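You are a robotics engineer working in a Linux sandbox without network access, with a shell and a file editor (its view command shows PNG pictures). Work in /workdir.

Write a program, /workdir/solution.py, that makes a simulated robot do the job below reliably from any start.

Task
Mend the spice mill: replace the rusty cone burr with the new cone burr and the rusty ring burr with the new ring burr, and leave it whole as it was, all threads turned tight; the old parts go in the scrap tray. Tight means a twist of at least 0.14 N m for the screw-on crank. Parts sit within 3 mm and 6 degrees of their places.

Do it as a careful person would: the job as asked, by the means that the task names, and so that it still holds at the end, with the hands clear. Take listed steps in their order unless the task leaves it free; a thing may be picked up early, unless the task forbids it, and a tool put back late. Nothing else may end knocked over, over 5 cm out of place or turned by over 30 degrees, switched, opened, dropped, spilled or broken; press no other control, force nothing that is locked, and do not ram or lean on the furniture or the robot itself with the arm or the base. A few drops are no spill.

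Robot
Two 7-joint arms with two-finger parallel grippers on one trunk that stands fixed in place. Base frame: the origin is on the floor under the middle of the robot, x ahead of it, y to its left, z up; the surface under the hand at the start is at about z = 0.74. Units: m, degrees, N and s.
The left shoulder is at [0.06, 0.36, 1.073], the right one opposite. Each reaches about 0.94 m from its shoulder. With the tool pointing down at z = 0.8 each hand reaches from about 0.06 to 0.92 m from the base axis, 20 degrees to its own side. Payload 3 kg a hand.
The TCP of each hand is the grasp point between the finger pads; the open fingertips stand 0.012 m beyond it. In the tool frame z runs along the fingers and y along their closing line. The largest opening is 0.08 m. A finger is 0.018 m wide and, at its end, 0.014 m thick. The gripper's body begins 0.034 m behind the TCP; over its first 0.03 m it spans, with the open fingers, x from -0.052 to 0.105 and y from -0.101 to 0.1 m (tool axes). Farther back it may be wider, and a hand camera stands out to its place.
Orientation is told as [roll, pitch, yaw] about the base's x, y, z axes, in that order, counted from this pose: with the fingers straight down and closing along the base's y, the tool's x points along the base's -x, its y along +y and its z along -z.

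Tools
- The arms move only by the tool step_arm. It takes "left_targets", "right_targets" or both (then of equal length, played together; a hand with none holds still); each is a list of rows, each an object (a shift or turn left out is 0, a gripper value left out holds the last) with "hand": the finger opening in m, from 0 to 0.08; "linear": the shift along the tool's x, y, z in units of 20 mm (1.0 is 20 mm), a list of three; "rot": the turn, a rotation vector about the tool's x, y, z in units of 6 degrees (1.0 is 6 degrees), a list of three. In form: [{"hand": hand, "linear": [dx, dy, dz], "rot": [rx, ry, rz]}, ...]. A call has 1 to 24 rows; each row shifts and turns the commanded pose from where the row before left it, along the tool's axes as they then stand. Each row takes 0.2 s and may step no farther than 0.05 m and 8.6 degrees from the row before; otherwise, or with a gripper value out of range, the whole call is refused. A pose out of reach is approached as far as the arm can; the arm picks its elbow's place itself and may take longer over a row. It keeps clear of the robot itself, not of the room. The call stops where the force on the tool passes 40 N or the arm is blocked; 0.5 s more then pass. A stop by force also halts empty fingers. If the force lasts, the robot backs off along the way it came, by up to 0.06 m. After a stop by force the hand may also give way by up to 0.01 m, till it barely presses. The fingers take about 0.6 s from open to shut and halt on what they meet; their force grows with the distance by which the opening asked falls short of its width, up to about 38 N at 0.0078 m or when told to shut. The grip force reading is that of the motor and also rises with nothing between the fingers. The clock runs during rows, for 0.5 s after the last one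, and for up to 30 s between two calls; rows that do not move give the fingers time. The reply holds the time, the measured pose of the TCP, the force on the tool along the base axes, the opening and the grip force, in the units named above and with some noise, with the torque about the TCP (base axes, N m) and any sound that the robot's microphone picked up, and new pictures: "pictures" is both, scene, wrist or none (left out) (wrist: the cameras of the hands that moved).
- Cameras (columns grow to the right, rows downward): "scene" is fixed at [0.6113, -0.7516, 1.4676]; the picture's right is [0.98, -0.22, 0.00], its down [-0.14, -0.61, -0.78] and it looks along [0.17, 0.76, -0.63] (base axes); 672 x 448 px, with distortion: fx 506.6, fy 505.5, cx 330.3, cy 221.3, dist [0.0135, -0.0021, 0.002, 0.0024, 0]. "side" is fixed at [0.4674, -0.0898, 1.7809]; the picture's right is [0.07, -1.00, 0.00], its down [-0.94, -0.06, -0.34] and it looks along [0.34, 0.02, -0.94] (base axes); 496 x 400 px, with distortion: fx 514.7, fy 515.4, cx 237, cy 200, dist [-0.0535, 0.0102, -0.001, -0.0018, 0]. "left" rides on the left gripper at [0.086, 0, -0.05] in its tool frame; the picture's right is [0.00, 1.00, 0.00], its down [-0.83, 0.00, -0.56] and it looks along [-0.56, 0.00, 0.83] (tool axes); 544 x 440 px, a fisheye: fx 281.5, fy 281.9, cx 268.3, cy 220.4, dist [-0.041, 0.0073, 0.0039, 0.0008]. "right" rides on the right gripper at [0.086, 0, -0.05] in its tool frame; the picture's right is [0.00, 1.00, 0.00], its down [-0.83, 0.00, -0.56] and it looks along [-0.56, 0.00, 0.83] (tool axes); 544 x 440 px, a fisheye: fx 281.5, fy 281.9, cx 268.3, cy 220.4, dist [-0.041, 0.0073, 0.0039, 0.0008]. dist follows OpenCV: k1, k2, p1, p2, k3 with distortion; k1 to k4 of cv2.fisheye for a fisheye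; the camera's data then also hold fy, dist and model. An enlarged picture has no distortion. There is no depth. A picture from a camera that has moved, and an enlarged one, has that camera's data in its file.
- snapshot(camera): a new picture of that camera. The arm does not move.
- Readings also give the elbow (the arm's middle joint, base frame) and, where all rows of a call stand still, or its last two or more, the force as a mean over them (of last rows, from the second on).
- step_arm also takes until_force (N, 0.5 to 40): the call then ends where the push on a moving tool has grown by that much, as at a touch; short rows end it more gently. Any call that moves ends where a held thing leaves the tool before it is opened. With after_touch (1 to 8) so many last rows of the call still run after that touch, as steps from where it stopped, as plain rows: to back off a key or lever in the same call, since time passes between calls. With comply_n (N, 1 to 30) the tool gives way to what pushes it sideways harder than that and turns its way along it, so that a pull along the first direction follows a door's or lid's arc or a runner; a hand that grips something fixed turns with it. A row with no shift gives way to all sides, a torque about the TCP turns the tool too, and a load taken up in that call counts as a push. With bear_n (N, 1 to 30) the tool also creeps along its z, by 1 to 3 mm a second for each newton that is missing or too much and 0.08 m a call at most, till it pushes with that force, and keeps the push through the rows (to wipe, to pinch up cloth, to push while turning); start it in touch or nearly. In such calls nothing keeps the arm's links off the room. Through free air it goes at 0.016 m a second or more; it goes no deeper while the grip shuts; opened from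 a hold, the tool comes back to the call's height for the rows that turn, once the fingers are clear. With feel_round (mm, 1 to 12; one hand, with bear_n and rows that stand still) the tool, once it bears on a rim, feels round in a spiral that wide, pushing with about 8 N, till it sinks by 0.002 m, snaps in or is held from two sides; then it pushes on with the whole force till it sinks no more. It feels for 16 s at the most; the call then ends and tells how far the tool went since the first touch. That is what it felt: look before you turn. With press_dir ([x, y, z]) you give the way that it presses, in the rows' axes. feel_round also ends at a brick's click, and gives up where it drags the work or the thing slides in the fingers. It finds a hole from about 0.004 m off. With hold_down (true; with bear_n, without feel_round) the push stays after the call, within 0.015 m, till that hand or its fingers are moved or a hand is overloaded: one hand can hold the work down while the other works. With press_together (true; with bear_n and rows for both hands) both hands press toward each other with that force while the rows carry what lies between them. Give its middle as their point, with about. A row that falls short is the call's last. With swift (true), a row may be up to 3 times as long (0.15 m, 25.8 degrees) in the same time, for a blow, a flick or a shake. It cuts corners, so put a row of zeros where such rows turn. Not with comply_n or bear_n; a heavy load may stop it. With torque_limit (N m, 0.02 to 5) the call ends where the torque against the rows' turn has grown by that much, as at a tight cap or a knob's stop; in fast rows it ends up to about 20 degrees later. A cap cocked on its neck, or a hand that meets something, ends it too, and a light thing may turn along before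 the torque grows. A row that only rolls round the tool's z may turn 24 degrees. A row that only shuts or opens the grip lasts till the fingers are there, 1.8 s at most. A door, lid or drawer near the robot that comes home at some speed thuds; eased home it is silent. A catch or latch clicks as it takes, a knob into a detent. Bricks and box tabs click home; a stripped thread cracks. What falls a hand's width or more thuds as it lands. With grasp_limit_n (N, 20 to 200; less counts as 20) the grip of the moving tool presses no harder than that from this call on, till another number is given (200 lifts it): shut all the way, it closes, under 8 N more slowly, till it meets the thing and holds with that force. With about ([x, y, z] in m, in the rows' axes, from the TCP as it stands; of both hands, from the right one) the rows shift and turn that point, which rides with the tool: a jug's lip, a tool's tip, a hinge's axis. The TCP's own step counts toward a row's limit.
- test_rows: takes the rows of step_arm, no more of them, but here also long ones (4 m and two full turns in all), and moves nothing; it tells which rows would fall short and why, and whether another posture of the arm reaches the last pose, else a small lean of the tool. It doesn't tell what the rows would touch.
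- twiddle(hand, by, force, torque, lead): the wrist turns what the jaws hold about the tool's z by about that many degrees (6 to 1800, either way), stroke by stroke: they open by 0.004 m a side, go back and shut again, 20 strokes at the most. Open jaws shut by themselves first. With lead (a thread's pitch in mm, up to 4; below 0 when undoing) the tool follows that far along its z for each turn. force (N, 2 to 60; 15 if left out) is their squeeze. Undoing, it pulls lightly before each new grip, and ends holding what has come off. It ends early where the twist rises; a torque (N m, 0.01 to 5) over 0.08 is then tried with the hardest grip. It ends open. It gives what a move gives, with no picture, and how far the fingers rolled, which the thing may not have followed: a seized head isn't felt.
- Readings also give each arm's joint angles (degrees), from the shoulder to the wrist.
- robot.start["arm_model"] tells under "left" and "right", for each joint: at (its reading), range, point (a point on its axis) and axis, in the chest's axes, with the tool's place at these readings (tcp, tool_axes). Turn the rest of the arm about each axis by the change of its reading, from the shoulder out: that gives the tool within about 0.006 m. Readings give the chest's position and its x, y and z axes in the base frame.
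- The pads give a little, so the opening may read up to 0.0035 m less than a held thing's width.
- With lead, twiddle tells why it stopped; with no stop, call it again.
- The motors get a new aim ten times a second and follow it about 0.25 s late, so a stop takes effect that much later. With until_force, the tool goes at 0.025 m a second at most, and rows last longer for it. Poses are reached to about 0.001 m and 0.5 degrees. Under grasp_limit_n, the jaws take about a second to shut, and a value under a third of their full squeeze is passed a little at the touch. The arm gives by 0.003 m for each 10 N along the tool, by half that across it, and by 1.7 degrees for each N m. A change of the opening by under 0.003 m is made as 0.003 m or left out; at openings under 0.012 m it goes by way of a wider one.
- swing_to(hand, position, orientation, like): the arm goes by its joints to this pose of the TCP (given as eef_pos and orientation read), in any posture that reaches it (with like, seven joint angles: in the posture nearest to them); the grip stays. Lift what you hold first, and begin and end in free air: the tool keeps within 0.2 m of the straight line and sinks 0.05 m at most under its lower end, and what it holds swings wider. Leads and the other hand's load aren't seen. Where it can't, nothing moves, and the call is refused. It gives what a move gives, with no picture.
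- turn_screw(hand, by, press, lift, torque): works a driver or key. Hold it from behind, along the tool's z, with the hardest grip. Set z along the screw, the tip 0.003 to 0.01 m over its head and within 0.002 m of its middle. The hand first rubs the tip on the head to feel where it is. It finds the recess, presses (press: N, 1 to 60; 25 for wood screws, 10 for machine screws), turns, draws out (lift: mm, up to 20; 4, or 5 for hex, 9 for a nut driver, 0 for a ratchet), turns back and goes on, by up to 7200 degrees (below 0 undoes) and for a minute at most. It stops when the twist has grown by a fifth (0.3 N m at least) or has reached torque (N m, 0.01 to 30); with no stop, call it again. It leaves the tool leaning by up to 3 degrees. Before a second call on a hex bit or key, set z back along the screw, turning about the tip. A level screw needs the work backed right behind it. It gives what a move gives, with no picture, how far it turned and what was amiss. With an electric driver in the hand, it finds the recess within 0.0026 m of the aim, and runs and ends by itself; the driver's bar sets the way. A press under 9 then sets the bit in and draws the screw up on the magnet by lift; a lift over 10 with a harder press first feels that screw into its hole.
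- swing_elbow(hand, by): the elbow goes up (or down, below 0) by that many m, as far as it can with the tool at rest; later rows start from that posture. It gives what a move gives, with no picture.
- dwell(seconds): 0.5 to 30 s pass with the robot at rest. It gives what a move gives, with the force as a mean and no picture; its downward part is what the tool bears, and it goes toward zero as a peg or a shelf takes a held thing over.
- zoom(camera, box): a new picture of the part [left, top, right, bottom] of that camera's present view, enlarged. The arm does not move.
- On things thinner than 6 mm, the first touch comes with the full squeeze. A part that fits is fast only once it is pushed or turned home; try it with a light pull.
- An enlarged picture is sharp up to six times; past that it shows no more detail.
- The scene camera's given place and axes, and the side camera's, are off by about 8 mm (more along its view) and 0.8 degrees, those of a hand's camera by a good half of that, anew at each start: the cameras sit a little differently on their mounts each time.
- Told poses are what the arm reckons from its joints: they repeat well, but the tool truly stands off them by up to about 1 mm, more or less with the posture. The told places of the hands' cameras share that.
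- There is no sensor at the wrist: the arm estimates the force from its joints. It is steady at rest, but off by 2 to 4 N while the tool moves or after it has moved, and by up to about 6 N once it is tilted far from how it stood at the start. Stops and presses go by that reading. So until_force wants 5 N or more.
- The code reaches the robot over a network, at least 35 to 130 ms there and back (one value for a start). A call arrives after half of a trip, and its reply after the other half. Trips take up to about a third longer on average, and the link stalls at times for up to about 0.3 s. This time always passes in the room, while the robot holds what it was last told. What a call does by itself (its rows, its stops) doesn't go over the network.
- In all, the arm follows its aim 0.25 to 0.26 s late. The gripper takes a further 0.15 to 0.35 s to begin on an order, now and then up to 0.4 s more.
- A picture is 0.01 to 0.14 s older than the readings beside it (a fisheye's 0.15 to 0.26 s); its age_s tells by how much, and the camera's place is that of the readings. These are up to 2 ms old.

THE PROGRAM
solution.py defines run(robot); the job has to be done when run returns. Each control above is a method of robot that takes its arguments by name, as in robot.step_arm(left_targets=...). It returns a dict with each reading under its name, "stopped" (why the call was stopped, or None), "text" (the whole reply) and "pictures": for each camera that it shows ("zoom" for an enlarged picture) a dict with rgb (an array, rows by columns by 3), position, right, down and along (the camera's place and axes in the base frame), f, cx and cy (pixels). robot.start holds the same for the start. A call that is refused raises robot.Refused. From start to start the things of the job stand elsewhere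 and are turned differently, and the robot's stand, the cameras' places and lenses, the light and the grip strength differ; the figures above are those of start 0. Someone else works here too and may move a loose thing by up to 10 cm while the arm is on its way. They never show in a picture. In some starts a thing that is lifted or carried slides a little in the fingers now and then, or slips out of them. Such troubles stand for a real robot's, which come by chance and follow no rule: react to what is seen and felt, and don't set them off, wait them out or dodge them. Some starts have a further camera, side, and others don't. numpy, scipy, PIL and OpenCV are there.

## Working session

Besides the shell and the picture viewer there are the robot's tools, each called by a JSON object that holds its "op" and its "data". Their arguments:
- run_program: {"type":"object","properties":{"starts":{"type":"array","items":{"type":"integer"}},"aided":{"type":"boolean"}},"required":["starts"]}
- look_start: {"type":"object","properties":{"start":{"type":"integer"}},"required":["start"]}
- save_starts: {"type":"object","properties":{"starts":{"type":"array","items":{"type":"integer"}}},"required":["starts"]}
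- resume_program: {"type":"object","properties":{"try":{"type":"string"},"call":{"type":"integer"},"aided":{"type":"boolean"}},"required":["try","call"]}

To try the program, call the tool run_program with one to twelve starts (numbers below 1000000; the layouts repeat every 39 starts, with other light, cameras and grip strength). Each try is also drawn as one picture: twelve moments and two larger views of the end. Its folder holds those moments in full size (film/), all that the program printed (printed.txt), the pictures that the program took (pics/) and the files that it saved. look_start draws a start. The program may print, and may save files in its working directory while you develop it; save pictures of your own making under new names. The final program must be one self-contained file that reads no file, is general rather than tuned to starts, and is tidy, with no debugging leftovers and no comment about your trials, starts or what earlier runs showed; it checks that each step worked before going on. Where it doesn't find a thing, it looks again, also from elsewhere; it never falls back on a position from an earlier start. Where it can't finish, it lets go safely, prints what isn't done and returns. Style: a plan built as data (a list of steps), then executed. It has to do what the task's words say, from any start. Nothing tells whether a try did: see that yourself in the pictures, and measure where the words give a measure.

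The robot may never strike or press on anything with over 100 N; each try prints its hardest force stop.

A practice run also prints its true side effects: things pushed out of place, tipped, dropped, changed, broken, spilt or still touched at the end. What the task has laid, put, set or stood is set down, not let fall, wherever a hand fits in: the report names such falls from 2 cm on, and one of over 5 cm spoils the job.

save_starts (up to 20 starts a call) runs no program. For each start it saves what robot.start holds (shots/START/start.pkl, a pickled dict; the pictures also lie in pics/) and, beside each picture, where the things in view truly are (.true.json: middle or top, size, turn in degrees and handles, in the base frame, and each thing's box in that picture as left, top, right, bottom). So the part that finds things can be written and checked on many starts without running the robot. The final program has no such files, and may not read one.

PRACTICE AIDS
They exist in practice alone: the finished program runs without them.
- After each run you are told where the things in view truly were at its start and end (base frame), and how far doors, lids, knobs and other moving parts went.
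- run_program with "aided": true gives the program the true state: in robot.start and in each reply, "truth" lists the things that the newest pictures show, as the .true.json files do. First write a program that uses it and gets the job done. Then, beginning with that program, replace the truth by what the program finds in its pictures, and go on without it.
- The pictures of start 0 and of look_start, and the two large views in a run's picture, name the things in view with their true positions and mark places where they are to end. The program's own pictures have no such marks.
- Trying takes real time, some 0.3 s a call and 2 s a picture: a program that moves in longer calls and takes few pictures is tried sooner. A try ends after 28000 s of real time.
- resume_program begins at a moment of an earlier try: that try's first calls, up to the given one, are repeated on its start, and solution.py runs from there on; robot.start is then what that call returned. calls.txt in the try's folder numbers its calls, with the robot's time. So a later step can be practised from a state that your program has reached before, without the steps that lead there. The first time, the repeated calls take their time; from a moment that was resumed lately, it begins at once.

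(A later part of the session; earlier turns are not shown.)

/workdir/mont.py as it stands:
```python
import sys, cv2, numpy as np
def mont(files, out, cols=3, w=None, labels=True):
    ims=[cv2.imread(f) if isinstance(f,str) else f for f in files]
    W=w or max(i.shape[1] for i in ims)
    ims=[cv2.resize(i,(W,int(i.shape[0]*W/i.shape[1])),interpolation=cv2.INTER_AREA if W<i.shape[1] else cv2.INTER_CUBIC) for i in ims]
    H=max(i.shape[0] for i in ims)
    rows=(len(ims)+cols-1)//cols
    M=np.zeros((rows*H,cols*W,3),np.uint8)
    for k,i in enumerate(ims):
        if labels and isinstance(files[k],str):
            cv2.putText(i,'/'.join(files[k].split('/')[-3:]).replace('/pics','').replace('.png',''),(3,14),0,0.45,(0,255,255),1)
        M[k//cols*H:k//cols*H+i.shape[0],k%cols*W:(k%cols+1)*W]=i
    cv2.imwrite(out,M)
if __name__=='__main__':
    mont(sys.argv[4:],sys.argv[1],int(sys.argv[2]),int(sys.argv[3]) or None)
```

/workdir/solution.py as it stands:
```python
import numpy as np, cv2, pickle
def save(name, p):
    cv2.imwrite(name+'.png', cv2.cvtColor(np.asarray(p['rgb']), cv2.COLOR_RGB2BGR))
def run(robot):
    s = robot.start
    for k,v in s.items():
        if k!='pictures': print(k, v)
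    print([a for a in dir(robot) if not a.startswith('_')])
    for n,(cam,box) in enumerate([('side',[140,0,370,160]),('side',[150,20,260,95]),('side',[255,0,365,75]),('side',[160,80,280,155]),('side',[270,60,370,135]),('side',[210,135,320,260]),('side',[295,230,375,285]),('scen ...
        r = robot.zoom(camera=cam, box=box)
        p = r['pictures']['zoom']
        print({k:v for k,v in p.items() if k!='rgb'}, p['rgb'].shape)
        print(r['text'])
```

View /workdir/m1.png

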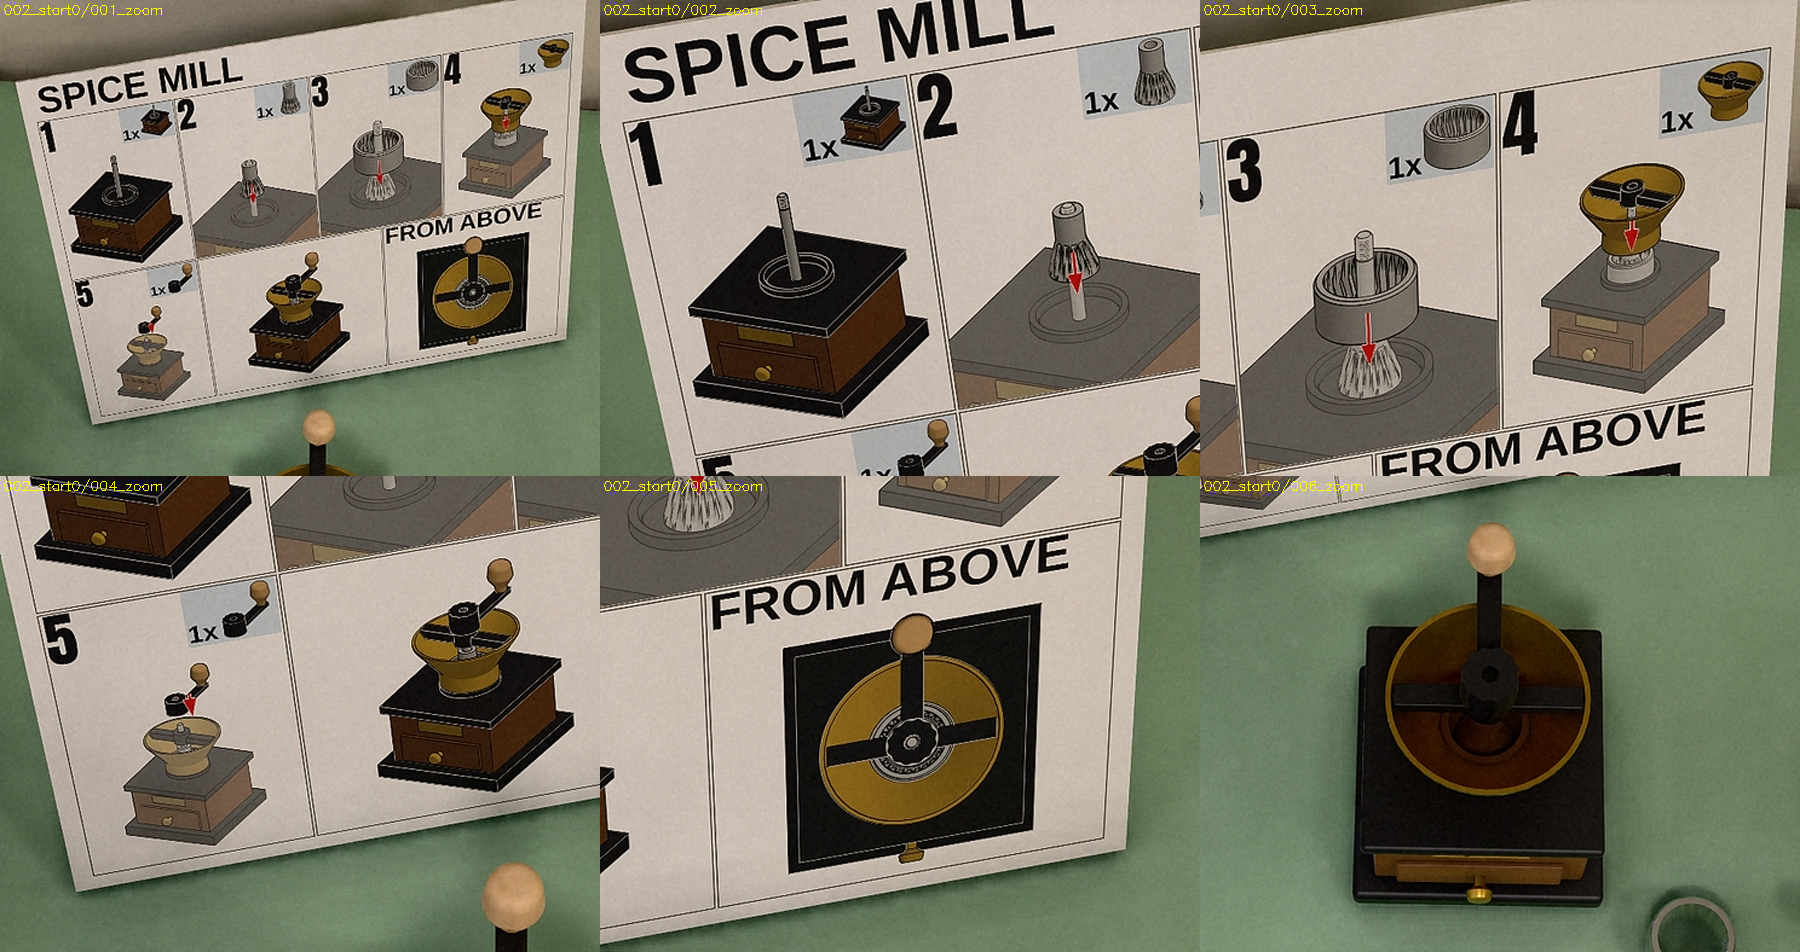

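View /workdir/m2.png

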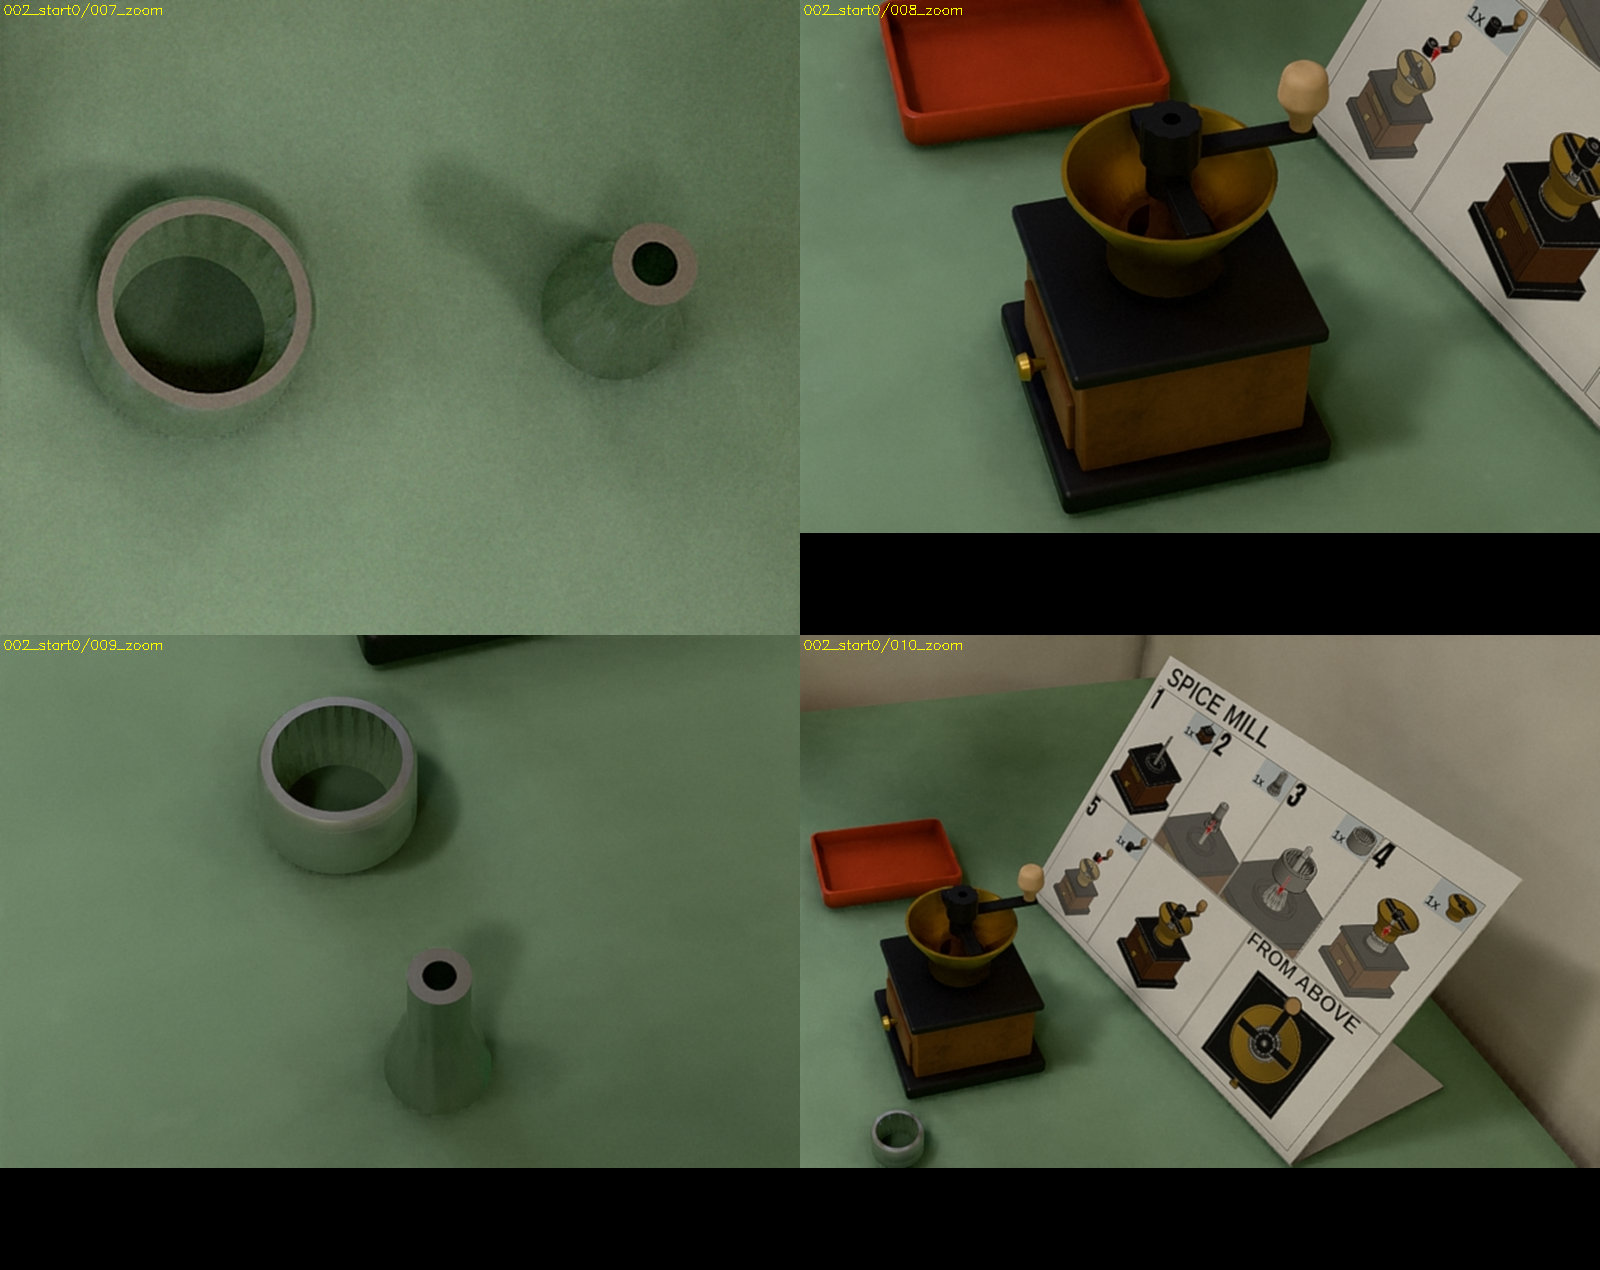

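```bash
cd /workdir; python3 mont.py m1.png 4 480 $(for i in 1 2 3 4 5 6 7 8 9 10 11 12 13 14 15 16; do echo shots/$i/pics/000_scene.png; done); python3 - <<'EOF'
import json,pickle,glob
for i in range(20):
    T={}
    for f in glob.glob(f'shots/{i}/pics/*.true.json'):
        for t in json.load(open(f))['things']: T[t['name']]=t
    s=pickle.load(open(f'shots/{i}/start.pkl','rb'))
    print(i, list(s['pictures']), s['left_eef_pos'], s['right_eef_pos'], s['chest position'])
    for n,t in T.items():
        if 'rusty' in n: continue
        print('    ',n,t.get('centre',t.get('top')),t['size'],t['yaw'],t.get('foot_top_z'))
EOF
```

```text
0 ['scene', 'right', 'left', 'side'] [0.5834, 0.1237, 1.2133] [0.5378, -0.3535, 1.1137] [-0.0, -0.0, 1.0731]
     spice mill [0.791, -0.103, 0.824] [0.136, 0.142, 0.168] -87.0 [0.74, 0.908]
     new cone burr [0.72, -0.309, 0.761] [0.029, 0.028, 0.042] 37.0 [0.74, 0.782]
     new ring burr [0.71, -0.221, 0.752] [0.046, 0.046, 0.024] -17.0 [0.74, 0.764]
     hopper [0.794, -0.103, 0.865] [0.103, 0.103, 0.062] -87.0 [0.834, 0.896]
     screw-on crank [0.824, -0.102, 0.915] [0.028, 0.089, 0.038] -87.0 [0.896, 0.934]
     scrap [0.775, 0.17, 0.744] [0.112, 0.152] -90.0 None
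1 ['scene', 'right', 'left', 'side'] [0.609, 0.2527, 1.1373] [0.565, -0.3368, 1.1133] [0.0002, 0.0, 1.073]
     spice mill [0.569, -0.043, 0.824] [0.136, 0.142, 0.168] -82.0 [0.74, 0.908]
     new cone burr [0.773, -0.311, 0.761] [0.029, 0.028, 0.042] -4.0 [0.74, 0.782]
     new ring burr [0.65, -0.191, 0.752] [0.046, 0.046, 0.024] 51.0 [0.74, 0.764]
     hopper [0.572, -0.042, 0.865] [0.103, 0.103, 0.062] -82.0 [0.834, 0.896]
     screw-on crank [0.602, -0.039, 0.915] [0.028, 0.089, 0.038] -82.0 [0.896, 0.934]
     scrap [0.675, 0.27, 0.744] [0.112, 0.152] -90.0 None
     scrap tray [0.675, 0.27, 0.752] [0.12, 0.16, 0.025] -90.0 [0.74, 0.765]
2 ['scene', 'right', 'left', 'side'] [0.618, 0.1817, 1.2135] [0.4885, -0.3748, 1.1173] [-0.0, 0.0001, 1.0731]
     spice mill [0.556, -0.112, 0.824] [0.136, 0.142, 0.168] -80.0 [0.74, 0.908]
     new cone burr [0.738, -0.172, 0.761] [0.029, 0.028, 0.042] 80.0 [0.74, 0.782]
     new ring burr [0.437, -0.256, 0.752] [0.046, 0.046, 0.024] 108.0 [0.74, 0.764]
     hopper [0.559, -0.112, 0.865] [0.103, 0.103, 0.062] -80.0 [0.834, 0.896]
     screw-on crank [0.589, -0.106, 0.915] [0.028, 0.089, 0.038] -80.0 [0.896, 0.934]
     scrap [0.675, 0.12, 0.744] [0.112, 0.152] -90.0 None
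3 ['scene', 'right', 'left', 'side'] [0.5276, 0.142, 1.204] [0.4937, -0.2748, 1.1813] [-0.0, 0.0001, 1.073]
     spice mill [0.649, -0.116, 0.824] [0.136, 0.142, 0.168] -104.0 [0.74, 0.908]
     new cone burr [0.596, -0.326, 0.761] [0.029, 0.028, 0.042] -107.0 [0.74, 0.782]
     new ring burr [0.778, -0.186, 0.752] [0.046, 0.046, 0.024] -175.0 [0.74, 0.764]
     hopper [0.652, -0.116, 0.865] [0.103, 0.103, 0.062] -104.0 [0.834, 0.896]
     screw-on crank [0.681, -0.123, 0.915] [0.028, 0.089, 0.038] -104.0 [0.896, 0.934]
     scrap [0.675, 0.22, 0.744] [0.112, 0.152] -90.0 None
4 ['scene', 'right', 'left', 'side'] [0.5568, 0.239, 1.2048] [0.5809, -0.1933, 1.1335] [-0.0002, -0.0002, 1.073]
     spice mill [0.65, 0.034, 0.824] [0.136, 0.142, 0.168] -108.0 [0.74, 0.908]
     new cone burr [0.73, -0.144, 0.761] [0.029, 0.028, 0.042] 123.0 [0.74, 0.782]
     new ring burr [0.766, -0.256, 0.752] [0.046, 0.046, 0.024] 110.0 [0.74, 0.764]
     hopper [0.653, 0.033, 0.865] [0.103, 0.103, 0.062] -108.0 [0.834, 0.896]
     screw-on crank [0.682, 0.024, 0.915] [0.028, 0.089, 0.038] -108.0 [0.896, 0.934]
     scrap [0.725, 0.27, 0.744] [0.112, 0.152] -90.0 None
5 ['scene', 'right', 'left', 'side'] [0.5531, 0.2108, 1.183] [0.5452, -0.2336, 1.1136] [-0.0, 0.0001, 1.0731]
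     spice mill [0.632, 0.055, 0.824] [0.136, 0.142, 0.168] -94.0 [0.74, 0.908]
     new cone burr [0.761, -0.216, 0.761] [0.029, 0.028, 0.042] -91.0 [0.74, 0.782]
     new ring burr [0.627, -0.187, 0.752] [0.046, 0.046, 0.024] -150.0 [0.74, 0.764]
     hopper [0.635, 0.054, 0.865] [0.103, 0.103, 0.062] -94.0 [0.834, 0.896]
     screw-on crank [0.665, 0.052, 0.915] [0.028, 0.089, 0.038] -94.0 [0.896, 0.934]
     scrap [0.675, 0.22, 0.744] [0.112, 0.152] -90.0 None
6 ['scene', 'right', 'left', 'side'] [0.4715, 0.1145, 1.2195] [0.6066, -0.2925, 1.1498] [0.0001, -0.0, 1.073]
     spice mill [0.726, -0.084, 0.824] [0.136, 0.142, 0.168] -84.0 [0.74, 0.908]
     new cone burr [0.597, -0.133, 0.761] [0.029, 0.028, 0.042] 43.0 [0.74, 0.782]
     new ring burr [0.606, -0.23, 0.752] [0.046, 0.046, 0.024] -78.0 [0.74, 0.764]
     hopper [0.729, -0.084, 0.865] [0.103, 0.103, 0.062] -84.0 [0.834, 0.896]
     screw-on crank [0.759, -0.081, 0.915] [0.028, 0.089, 0.038] -84.0 [0.896, 0.934]
     scrap [0.725, 0.17, 0.744] [0.112, 0.152] -90.0 None
7 ['scene', 'right', 'left', 'side'] [0.6421, 0.1945, 1.1699] [0.5635, -0.3474, 1.2147] [0.0002, -0.0001, 1.0728]
     spice mill [0.732, -0.063, 0.824] [0.136, 0.142, 0.168] -133.0 [0.74, 0.908]
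     new cone burr [0.56, -0.385, 0.761] [0.029, 0.028, 0.042] -102.0 [0.74, 0.782]
     new ring burr [0.634, -0.268, 0.752] [0.046, 0.046, 0.024] 50.0 [0.74, 0.764]
     hopper [0.734, -0.065, 0.865] [0.103, 0.103, 0.062] -133.0 [0.834, 0.896]
     screw-on crank [0.756, -0.086, 0.915] [0.028, 0.089, 0.038] -133.0 [0.896, 0.934]
     scrap [0.675, 0.17, 0.744] [0.112, 0.152] -90.0 None
     scrap tray [0.675, 0.17, 0.752] [0.12, 0.16, 0.025] -90.0 [0.74, 0.765]
8 ['scene', 'right', 'left', 'side'] [0.551, 0.2422, 1.1987] [0.5598, -0.2406, 1.1787] [-0.0, -0.0003, 1.0729]
     spice mill [0.62, -0.058, 0.824] [0.136, 0.142, 0.168] -103.0 [0.74, 0.908]
     new cone burr [0.745, -0.002, 0.761] [0.029, 0.028, 0.042] -82.0 [0.74, 0.782]
     new ring burr [0.587, -0.221, 0.752] [0.046, 0.046, 0.024] -161.0 [0.74, 0.764]
     hopper [0.623, -0.059, 0.865] [0.103, 0.103, 0.062] -103.0 [0.834, 0.896]
     screw-on crank [0.653, -0.066, 0.915] [0.028, 0.089, 0.038] -103.0 [0.896, 0.934]
     scrap [0.675, 0.22, 0.744] [0.112, 0.152] -90.0 None
9 ['scene', 'right', 'left', 'side'] [0.6448, 0.2061, 1.1461] [0.529, -0.2728, 1.1571] [-0.0, -0.0001, 1.073]
     spice mill [0.606, -0.019, 0.824] [0.136, 0.142, 0.168] -106.0 [0.74, 0.908]
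     new cone burr [0.617, -0.194, 0.761] [0.029, 0.028, 0.042] -132.0 [0.74, 0.782]
     new ring burr [0.471, -0.143, 0.752] [0.046, 0.046, 0.024] 120.0 [0.74, 0.764]
     hopper [0.609, -0.019, 0.865] [0.103, 0.103, 0.062] -106.0 [0.834, 0.896]
     screw-on crank [0.638, -0.028, 0.915] [0.028, 0.089, 0.038] -106.0 [0.896, 0.934]
     scrap [0.675, 0.22, 0.744] [0.112, 0.152] -90.0 None
     scrap tray [0.675, 0.22, 0.752] [0.12, 0.16, 0.025] -90.0 [0.74, 0.765]
10 ['scene', 'right', 'left', 'side'] [0.5653, 0.1896, 1.1937] [0.4623, -0.3144, 1.191] [0.0001, -0.0002, 1.0731]
     spice mill [0.791, -0.113, 0.824] [0.136, 0.142, 0.168] -21.0 [0.74, 0.908]
     new cone burr [0.523, -0.11, 0.761] [0.029, 0.028, 0.042] 156.0 [0.74, 0.782]
     new ring burr [0.629, -0.353, 0.752] [0.046, 0.046, 0.024] -133.0 [0.74, 0.764]
     hopper [0.792, -0.11, 0.865] [0.103, 0.103, 0.062] -21.0 [0.834, 0.896]
     screw-on crank [0.803, -0.082, 0.915] [0.028, 0.089, 0.038] -21.0 [0.896, 0.934]
     scrap [0.725, 0.17, 0.744] [0.112, 0.152] -90.0 None
11 ['scene', 'right', 'left', 'side'] [0.6015, 0.2412, 1.2054] [0.523, -0.2028, 1.1753] [-0.0, 0.0001, 1.0731]
     spice mill [0.532, 0.027, 0.824] [0.136, 0.142, 0.168] -138.0 [0.74, 0.908]
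     new cone burr [0.579, -0.119, 0.761] [0.029, 0.028, 0.042] -67.0 [0.74, 0.782]
     new ring burr [0.478, -0.266, 0.752] [0.046, 0.046, 0.024] 7.0 [0.74, 0.764]
     hopper [0.534, 0.025, 0.865] [0.103, 0.103, 0.062] -138.0 [0.834, 0.896]
     screw-on crank [0.555, 0.002, 0.915] [0.028, 0.089, 0.038] -138.0 [0.896, 0.934]
     scrap [0.575, 0.27, 0.744] [0.112, 0.152] -90.0 None
12 ['scene', 'right', 'left', 'side'] [0.523, 0.2462, 1.2025] [0.6452, -0.2441, 1.1302] [-0.0001, 0.0002, 1.0732]
     spice mill [0.588, 0.016, 0.824] [0.136, 0.142, 0.168] -93.0 [0.74, 0.908]
     new cone burr [0.561, -0.196, 0.761] [0.029, 0.028, 0.042] 177.0 [0.74, 0.782]
     new ring burr [0.705, -0.119, 0.752] [0.046, 0.046, 0.024] -79.0 [0.74, 0.764]
     hopper [0.591, 0.016, 0.865] [0.103, 0.103, 0.062] -93.0 [0.834, 0.896]
     screw-on crank [0.621, 0.014, 0.915] [0.028, 0.089, 0.038] -93.0 [0.896, 0.934]
     scrap [0.725, 0.27, 0.744] [0.112, 0.152] -90.0 None
13 ['scene', 'right', 'left', 'side'] [0.5391, 0.2184, 1.1718] [0.5433, -0.24, 1.1497] [-0.0001, -0.0001, 1.0731]
     spice mill [0.565, -0.054, 0.824] [0.136, 0.142, 0.168] -77.0 [0.74, 0.908]
     new cone burr [0.754, -0.163, 0.761] [0.029, 0.028, 0.042] 54.0 [0.74, 0.782]
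     new ring burr [0.719, -0.008, 0.752] [0.046, 0.046, 0.024] 93.0 [0.74, 0.764]
     hopper [0.568, -0.053, 0.865] [0.103, 0.103, 0.062] -77.0 [0.834, 0.896]
     screw-on crank [0.598, -0.046, 0.915] [0.028, 0.089, 0.038] -77.0 [0.896, 0.934]
     scrap [0.675, 0.27, 0.744] [0.112, 0.152] -90.0 None
     scrap tray [0.675, 0.27, 0.752] [0.12, 0.16, 0.025] -90.0 [0.74, 0.765]
14 ['scene', 'right', 'left', 'side'] [0.5254, 0.2612, 1.1909] [0.5338, -0.2057, 1.171] [-0.0001, 0.0001, 1.073]
     spice mill [0.769, 0.029, 0.824] [0.136, 0.142, 0.168] -41.0 [0.74, 0.908]
     new cone burr [0.593, 0.006, 0.761] [0.029, 0.028, 0.042] 124.0 [0.74, 0.782]
     new ring burr [0.789, -0.175, 0.752] [0.046, 0.046, 0.024] 25.0 [0.74, 0.764]
     hopper [0.771, 0.031, 0.865] [0.103, 0.103, 0.062] -41.0 [0.834, 0.896]
     screw-on crank [0.791, 0.055, 0.915] [0.028, 0.089, 0.038] -41.0 [0.896, 0.934]
     scrap [0.725, 0.27, 0.744] [0.112, 0.152] -90.0 None
15 ['scene', 'right', 'left', 'side'] [0.3326, 0.0448, 1.1295] [0.5717, -0.3822, 1.1302] [0.0002, 0.0, 1.0729]
     spice mill [0.538, -0.092, 0.824] [0.136, 0.142, 0.168] -87.0 [0.74, 0.908]
     new cone burr [0.67, -0.219, 0.761] [0.029, 0.028, 0.042] 177.0 [0.74, 0.782]
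     new ring burr [0.469, -0.332, 0.752] [0.046, 0.046, 0.024] 143.0 [0.74, 0.764]
     hopper [0.541, -0.091, 0.865] [0.103, 0.103, 0.062] -87.0 [0.834, 0.896]
     screw-on crank [0.571, -0.09, 0.915] [0.028, 0.089, 0.038] -87.0 [0.896, 0.934]
     scrap [0.625, 0.22, 0.744] [0.112, 0.152] -90.0 None
16 ['scene', 'right', 'left', 'side'] [0.4806, 0.2172, 1.1262] [0.4662, -0.2607, 1.1325] [0.0001, 0.0001, 1.0732]
     spice mill [0.511, -0.013, 0.824] [0.136, 0.142, 0.168] -40.0 [0.74, 0.908]
     new cone burr [0.65, -0.063, 0.761] [0.029, 0.028, 0.042] -1.0 [0.74, 0.782]
     new ring burr [0.59, -0.229, 0.752] [0.046, 0.046, 0.024] -141.0 [0.74, 0.764]
     hopper [0.513, -0.011, 0.865] [0.103, 0.103, 0.062] -40.0 [0.834, 0.896]
     screw-on crank [0.533, 0.013, 0.915] [0.028, 0.089, 0.038] -40.0 [0.896, 0.934]
     scrap [0.625, 0.22, 0.744] [0.112, 0.152] -90.0 None
     scrap tray [0.625, 0.22, 0.752] [0.12, 0.16, 0.025] -90.0 [0.74, 0.765]
17 ['scene', 'right', 'left', 'side'] [0.3319, 0.0518, 1.1331] [0.498, -0.2822, 1.1931] [0.0001, -0.0, 1.0731]
     spice mill [0.633, -0.096, 0.824] [0.136, 0.142, 0.168] -36.0 [0.74, 0.908]
     new cone burr [0.794, -0.245, 0.761] [0.029, 0.028, 0.042] 75.0 [0.74, 0.782]
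     new ring burr [0.726, -0.391, 0.752] [0.046, 0.046, 0.024] -18.0 [0.74, 0.764]
     hopper [0.635, -0.093, 0.865] [0.103, 0.103, 0.062] -36.0 [0.834, 0.896]
     screw-on crank [0.652, -0.069, 0.915] [0.028, 0.089, 0.038] -36.0 [0.896, 0.934]
     scrap [0.725, 0.17, 0.744] [0.112, 0.152] -90.0 None
18 ['scene', 'right', 'left', 'side'] [0.5823, 0.2687, 1.1106] [0.4807, -0.2245, 1.1818] [0.0001, 0.0001, 1.073]
     spice mill [0.464, 0.031, 0.824] [0.136, 0.142, 0.168] -87.0 [0.74, 0.908]
     new cone burr [0.591, -0.096, 0.761] [0.029, 0.028, 0.042] 33.0 [0.74, 0.782]
     new ring burr [0.579, -0.226, 0.752] [0.046, 0.046, 0.024] -25.0 [0.74, 0.764]
     hopper [0.467, 0.031, 0.865] [0.103, 0.103, 0.062] -87.0 [0.834, 0.896]
     screw-on crank [0.498, 0.033, 0.915] [0.028, 0.089, 0.038] -87.0 [0.896, 0.934]
     scrap [0.575, 0.27, 0.744] [0.112, 0.152] -90.0 None
     scrap tray [0.575, 0.27, 0.752] [0.12, 0.16, 0.025] -90.0 [0.74, 0.765]
19 ['scene', 'right', 'left', 'side'] [0.5692, 0.114, 1.1473] [0.5358, -0.4278, 1.219] [-0.0, -0.0001, 1.073]
     spice mill [0.741, -0.129, 0.824] [0.136, 0.142, 0.168] -135.0 [0.74, 0.908]
     new cone burr [0.752, -0.412, 0.761] [0.029, 0.028, 0.042] 12.0 [0.74, 0.782]
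     new ring burr [0.745, -0.3, 0.752] [0.046, 0.046, 0.024] -84.0 [0.74, 0.764]
     hopper [0.743, -0.131, 0.865] [0.103, 0.103, 0.062] -135.0 [0.834, 0.896]
     screw-on crank [0.765, -0.153, 0.915] [0.028, 0.089, 0.038] -135.0 [0.896, 0.934]
     scrap [0.725, 0.17, 0.744] [0.112, 0.152] -90.0 None
     scrap tray [0.725, 0.17, 0.752] [0.12, 0.16, 0.025] -90.0 [0.74, 0.765]
```

View /workdir/m1.png

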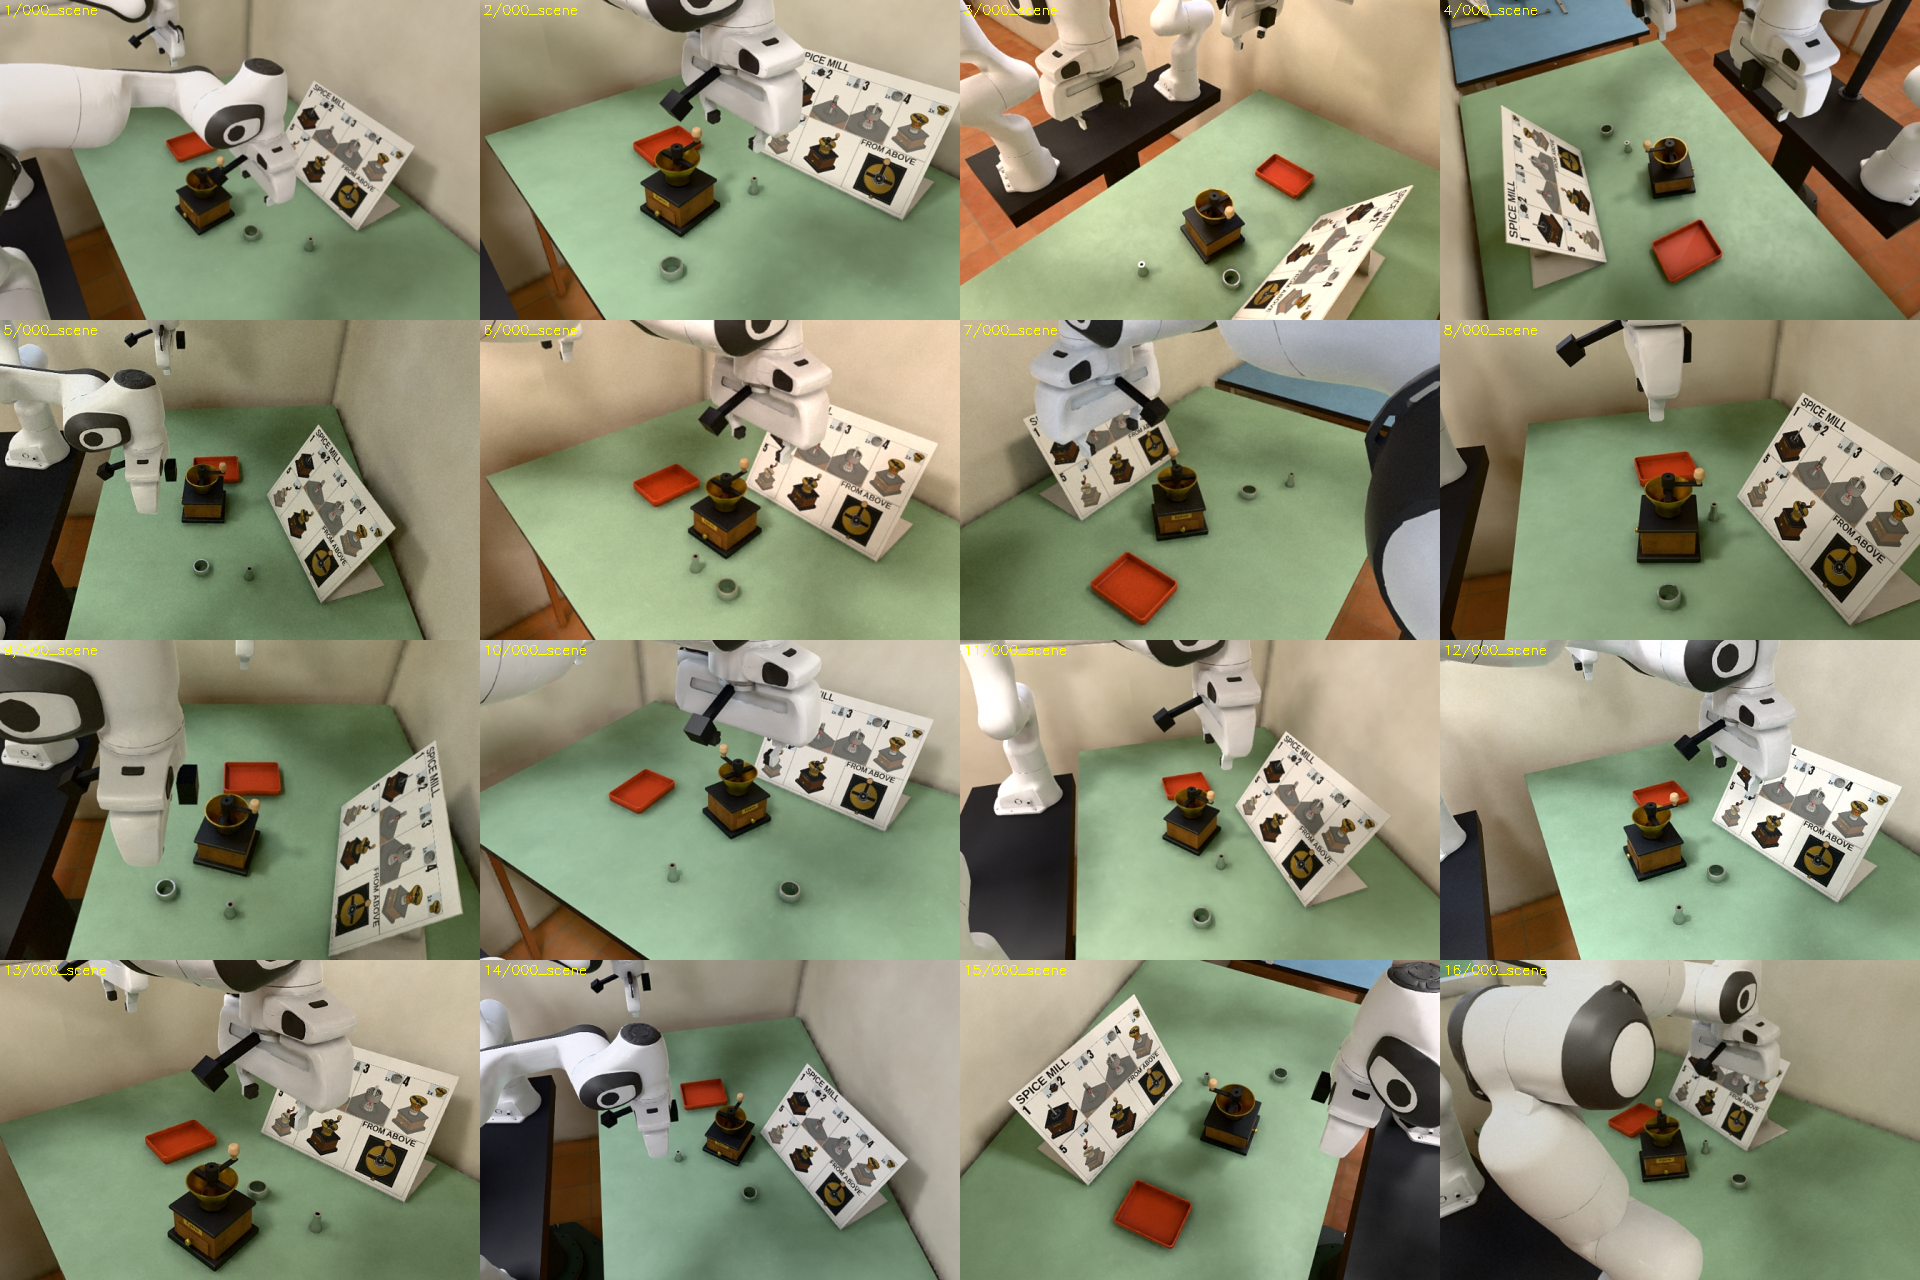

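```bash
cd /workdir; cat > devlib.py <<'EOF'
import numpy as np, cv2, pickle, time
from scipy.spatial.transform import Rotation as Rot
R0 = np.diag([-1., 1., -1.])
np.set_printoptions(precision=4, suppress=True, linewidth=200)
def Rz(a): return Rot.from_euler('z', a, degrees=True).as_matrix()
def Ry(a): return Rot.from_euler('y', a, degrees=True).as_matrix()
def tool(yaw, tilt=0.):
    # tilt>0: camera side is raised
    return Rz(yaw) @ Ry(tilt) @ R0
class Dev:
    def __init__(s, robot):
        s.robot = robot; s.r = robot.start; s.truth = {}; s.n = 0
        s.note(robot.start)
    def note(s, r):
        if 'left_eef_pos' in r or 'right_eef_pos' in r:
            s.r = {**s.r, **r}
        for t in r.get('truth', []) or []: s.truth[t['name']] = t
        return r
    def call(s, name, show=False, **k):
        t0 = time.time()
        r = s.note(getattr(s.robot, name)(**k))
        s.n += 1
        if show: print('##', s.n, name, {a: b for a, b in k.items() if 'targets' not in a}, '\n', r['text'], '\nstopped', r.get('stopped'))
        elif r.get('stopped'): print('##', s.n, name, 'stopped', r['stopped'])
        return r
    def p(s, h): return np.array(s.r[h + '_eef_pos'], float)
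    def R(s, h): return Rot.from_euler('xyz', s.r[h + '_orientation'], degrees=True).as_matrix() @ R0
    def st(s, h, tag=''):
        r = s.r
        print(tag, 't', r['time'], h, 'p', s.p(h), 'o', r[h+'_orientation'], 'F', r[h+'_contact_force'], 'T', r[h+'_torque'], 'w', r[h+'_gripper_width'], 'gf', r[h+'_gripper_force'], 'q', r[h+'_joint angles'])
    def rows(s, p, R, p1, R1, step=0.04, turn=8., hand=None):
        rv = Rot.from_matrix(R.T @ R1).as_rotvec()
        n = max(1, int(np.ceil(max(np.linalg.norm(p1 - p) / step, np.degrees(np.linalg.norm(rv)) / turn))))
        out = []
        for i in range(n):
            Ri = R @ Rot.from_rotvec(rv * i / n).as_matrix()
            row = {'linear': (Ri.T @ (p1 - p) / n / 0.02).tolist(), 'rot': (np.degrees(rv) / n / 6).tolist()}
            if hand is not None: row['hand'] = hand
            out.append(row)
        return out
    def move(s, h, p=None, R=None, step=0.04, turn=8., hand=None, show=False, **k):
        p = s.p(h) if p is None else np.array(p, float)
        R = s.R(h) if R is None else R
        rows = s.rows(s.p(h), s.R(h), p, R, step, turn, hand)
        for i in range(0, len(rows), 24):
            r = s.call('step_arm', show=show, **{h + '_targets': rows[i:i + 24]}, **k)
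            if r['stopped']: break
        return r
    def go(s, h, p=None, R=None, **k):
        p = s.p(h) if p is None else np.array(p, float)
        R = s.R(h) if R is None else R
        r = s.move(h, p, R, **k)
        for _ in range(2):
            e = np.linalg.norm(s.p(h) - p); a = np.degrees(Rot.from_matrix(R.T @ s.R(h)).magnitude())
            if r['stopped'] or (e < 0.0003 and a < 0.25): break
            print('   corr', round(e*1000,2), round(a,2))
            r = s.move(h, p, R)
        return r
    def grip(s, h, w, show=False, **k):
        return s.call('step_arm', show=show, **{h + '_targets': [{'hand': w}, {}, {}]}, **k)
    def T(s, *names):
        for n in names: print('   truth', s.truth.get(n))
    def c(s, n): 
        t = s.truth[n]; return np.array(t.get('centre', t.get('top')), float)
    def zoom_at(s, cam, P, half=0.06):
        pic = s.robot.start['pictures'][cam] if cam in ('scene','side') and cam in s.robot.start.get('pictures',{}) else s.call('snapshot', camera=cam)['pictures'][cam]
        d = np.array(P) - pic['position']; z = d @ pic['along']
        u = pic['cx'] + pic['f'] * (d @ pic['right']) / z; v = pic['cy'] + pic['f'] * (d @ pic['down']) / z
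        m = pic['f'] * half / z; H, W = pic['rgb'].shape[:2]
        return s.call('zoom', camera=cam, box=[max(0,int(u - m*W/H)), max(0,int(v - m)), min(W,int(u + m*W/H)), min(H,int(v + m))])
EOF
cat > e1.py <<'EOF'
def run(robot):
    d = Dev(robot); h='right'
    print({k:(v if k!='rgb' else v.shape) for k,v in robot.start['pictures']['right'].items()})
    c = d.c('hopper')
    d.go('left', d.p('left')+[0,0.1,0])
    d.go(h, [c[0], c[1], 1.02], tool(0), hand=0.045); d.st(h)
    d.call('snapshot', camera='right')
    d.call('zoom', camera='right', box=[170,130,370,290])
    d.go(h, [c[0], c[1], 0.95], tool(0)); d.st(h)
    d.call('snapshot', camera='right')
    d.zoom_at('scene', [c[0],c[1],0.97], 0.1)
    d.zoom_at('scene', [c[0],c[1],0.89], 0.05)
    d.go(h, [c[0], c[1], 0.917], tool(0), step=0.01); d.st(h)
    d.grip(h, 0.0, show=True)
    d.call('snapshot', camera='right')
    d.zoom_at('scene', [c[0],c[1],0.92], 0.06)
    d.T('screw-on crank','spice mill','hopper')
    r = d.call('twiddle', show=True, hand=h, by=-90, force=30, lead=-1.5)
    d.zoom_at('scene', [c[0],c[1],0.92], 0.06)
    d.call('snapshot', camera='scene')
    d.T('screw-on crank','spice mill','hopper')
EOF
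cat devlib.py e1.py > solution.py
```

```text
(no output)
```

{"op": "run_program", "data": {"starts": [8], "aided": true}}

```text
start 8: the program ran to its end; ended at 26 s after 20 calls; force stops 0; side effects: none; picture: runs/003_start8/film.png
truly, at the start (base frame, m): spice mill middle [0.62, -0.058, 0.824], turned -103.0 degrees; new cone burr middle [0.745, -0.002, 0.761], turned -82.0 degrees; new ring burr middle [0.587, -0.221, 0.752], turned -161.0 degrees; hopper middle [0.623, -0.059, 0.865], turned -103.0 degrees; screw-on crank middle [0.653, -0.066, 0.915], turned -103.0 degrees; rusty cone burr middle [0.623, -0.059, 0.849], turned -103.0 degrees; rusty ring burr middle [0.623, -0.059, 0.84], turned -103.0 degrees; scrap top [0.675, 0.22, 0.744], turned -90.0 degrees
truly, at the end (base frame, m): spice mill middle [0.62, -0.058, 0.824], turned -103.0 degrees; new cone burr middle [0.745, -0.002, 0.761], turned -82.0 degrees; new ring burr middle [0.587, -0.221, 0.752], turned -161.0 degrees; hopper middle [0.623, -0.059, 0.865], turned -103.0 degrees; screw-on crank middle [0.631, -0.03, 0.916], turned -16.0 degrees; rusty cone burr middle [0.623, -0.059, 0.849], turned -103.0 degrees; rusty ring burr middle [0.623, -0.059, 0.84], turned -103.0 degrees; scrap top [0.675, 0.22, 0.744], turned -90.0 degrees; scrap tray middle [0.675, 0.22, 0.752], turned -90.0 degrees; leaflet middle [0.956, -0.13, 0.873], turned -81.0 degrees
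0.09]
left_gripper_width: 0.0801
left_gripper_force: 0.0
left_joint angles: [2.8, -12.7, -0.7, 113.8, -0.1, 78.9, 2.1]
left_elbow: [0.0713, 0.3598, 1.3989]
right_eef_pos: [0.623, -0.0586, 0.9172]
right_orientation: [0.1, 0.0, 0.0]
right_contact_force: [-2.0, 1.7, 0.4]
right_mean force: [-2.1, 1.59, 0.3]
right_torque: [-0.06, -0.22, 0.15]
right_gripper_width: 0.0269
right_gripper_force: 38.4
right_joint angles: [17.6, 26.2, 11.4, 106.6, -6.7, 47.8, 32.4]
right_elbow: [0.2569, -0.2802, 1.321]
right joints allow a turn about the tool's z of: [120.0, -270.0]
chest position: [-0.0, -0.0003, 1.0729]
chest axes: [[1.0, 0.0, 0.0], [0.0, 1.0, 0.0], [0.0, 0.0, 1.0]] 
stopped None
   truth {'name': 'screw-on crank', 'centre': [0.653, -0.066, 0.915], 'size': [0.028, 0.089, 0.038], 'yaw': -103.0, 'tilt': 0, 'foot_top_z': [0.896, 0.934]}
   truth {'name': 'spice mill', 'centre': [0.62, -0.058, 0.824], 'size': [0.136, 0.142, 0.168], 'yaw': -103.0, 'tilt': 0, 'foot_top_z': [0.74, 0.908]}
   truth {'name': 'hopper', 'centre': [0.623, -0.059, 0.865], 'size': [0.103, 0.103, 0.062], 'yaw': -103.0, 'tilt': 0, 'foot_top_z': [0.834, 0.896]}
## 18 twiddle {'hand': 'right', 'by': -90, 'force': 30, 'lead': -1.5} 
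 time: 26.0
left_eef_pos: [0.5515, 0.3421, 1.1995]
left_orientation: [-0.1, 0.0, -0.1]
left_contact_force: [0.3, 1.8, 0.0]
left_mean force: [0.19, 2.05, 0.0]
left_torque: [-0.18, 0.04, 0.06]
left_gripper_width: 0.0801
left_gripper_force: 0.2
left_joint angles: [2.8, -12.7, -0.7, 113.8, -0.1, 78.9, 2.1]
left_elbow: [0.0713, 0.3598, 1.3989]
right_eef_pos: [0.623, -0.0586, 0.9178]
right_orientation: [0.0, 0.0, 89.0]
right_contact_force: [-2.1, 0.8, -0.1]
right_mean force: [-1.94, 0.94, -0.12]
right_torque: [-0.06, -0.17, 0.03]
right_gripper_width: 0.0416
right_gripper_force: 0.0
right_joint angles: [6.4, 27.8, 23.8, 106.3, -14.5, 48.8, -51.7]
right_elbow: [0.2691, -0.3033, 1.3169]
chest position: [-0.0, -0.0003, 1.0729]
chest axes: [[1.0, 0.0, 0.0], [0.0, 1.0, 0.0], [0.0, 0.0, 1.0]]
fingers rolled: -90.0
strokes: 3 
stopped None
   truth {'name': 'screw-on crank', 'centre': [0.631, -0.03, 0.916], 'size': [0.028, 0.089, 0.038], 'yaw': -16.0, 'tilt': 0, 'foot_top_z': [0.897, 0.935]}
   truth {'name': 'spice mill', 'centre': [0.62, -0.058, 0.824], 'size': [0.136, 0.142, 0.168], 'yaw': -103.0, 'tilt': 0, 'foot_top_z': [0.74, 0.908]}
   truth {'name': 'hopper', 'centre': [0.623, -0.059, 0.865], 'size': [0.103, 0.103, 0.062], 'yaw': -103.0, 'tilt': 0, 'foot_top_z': [0.834, 0.896]}
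```

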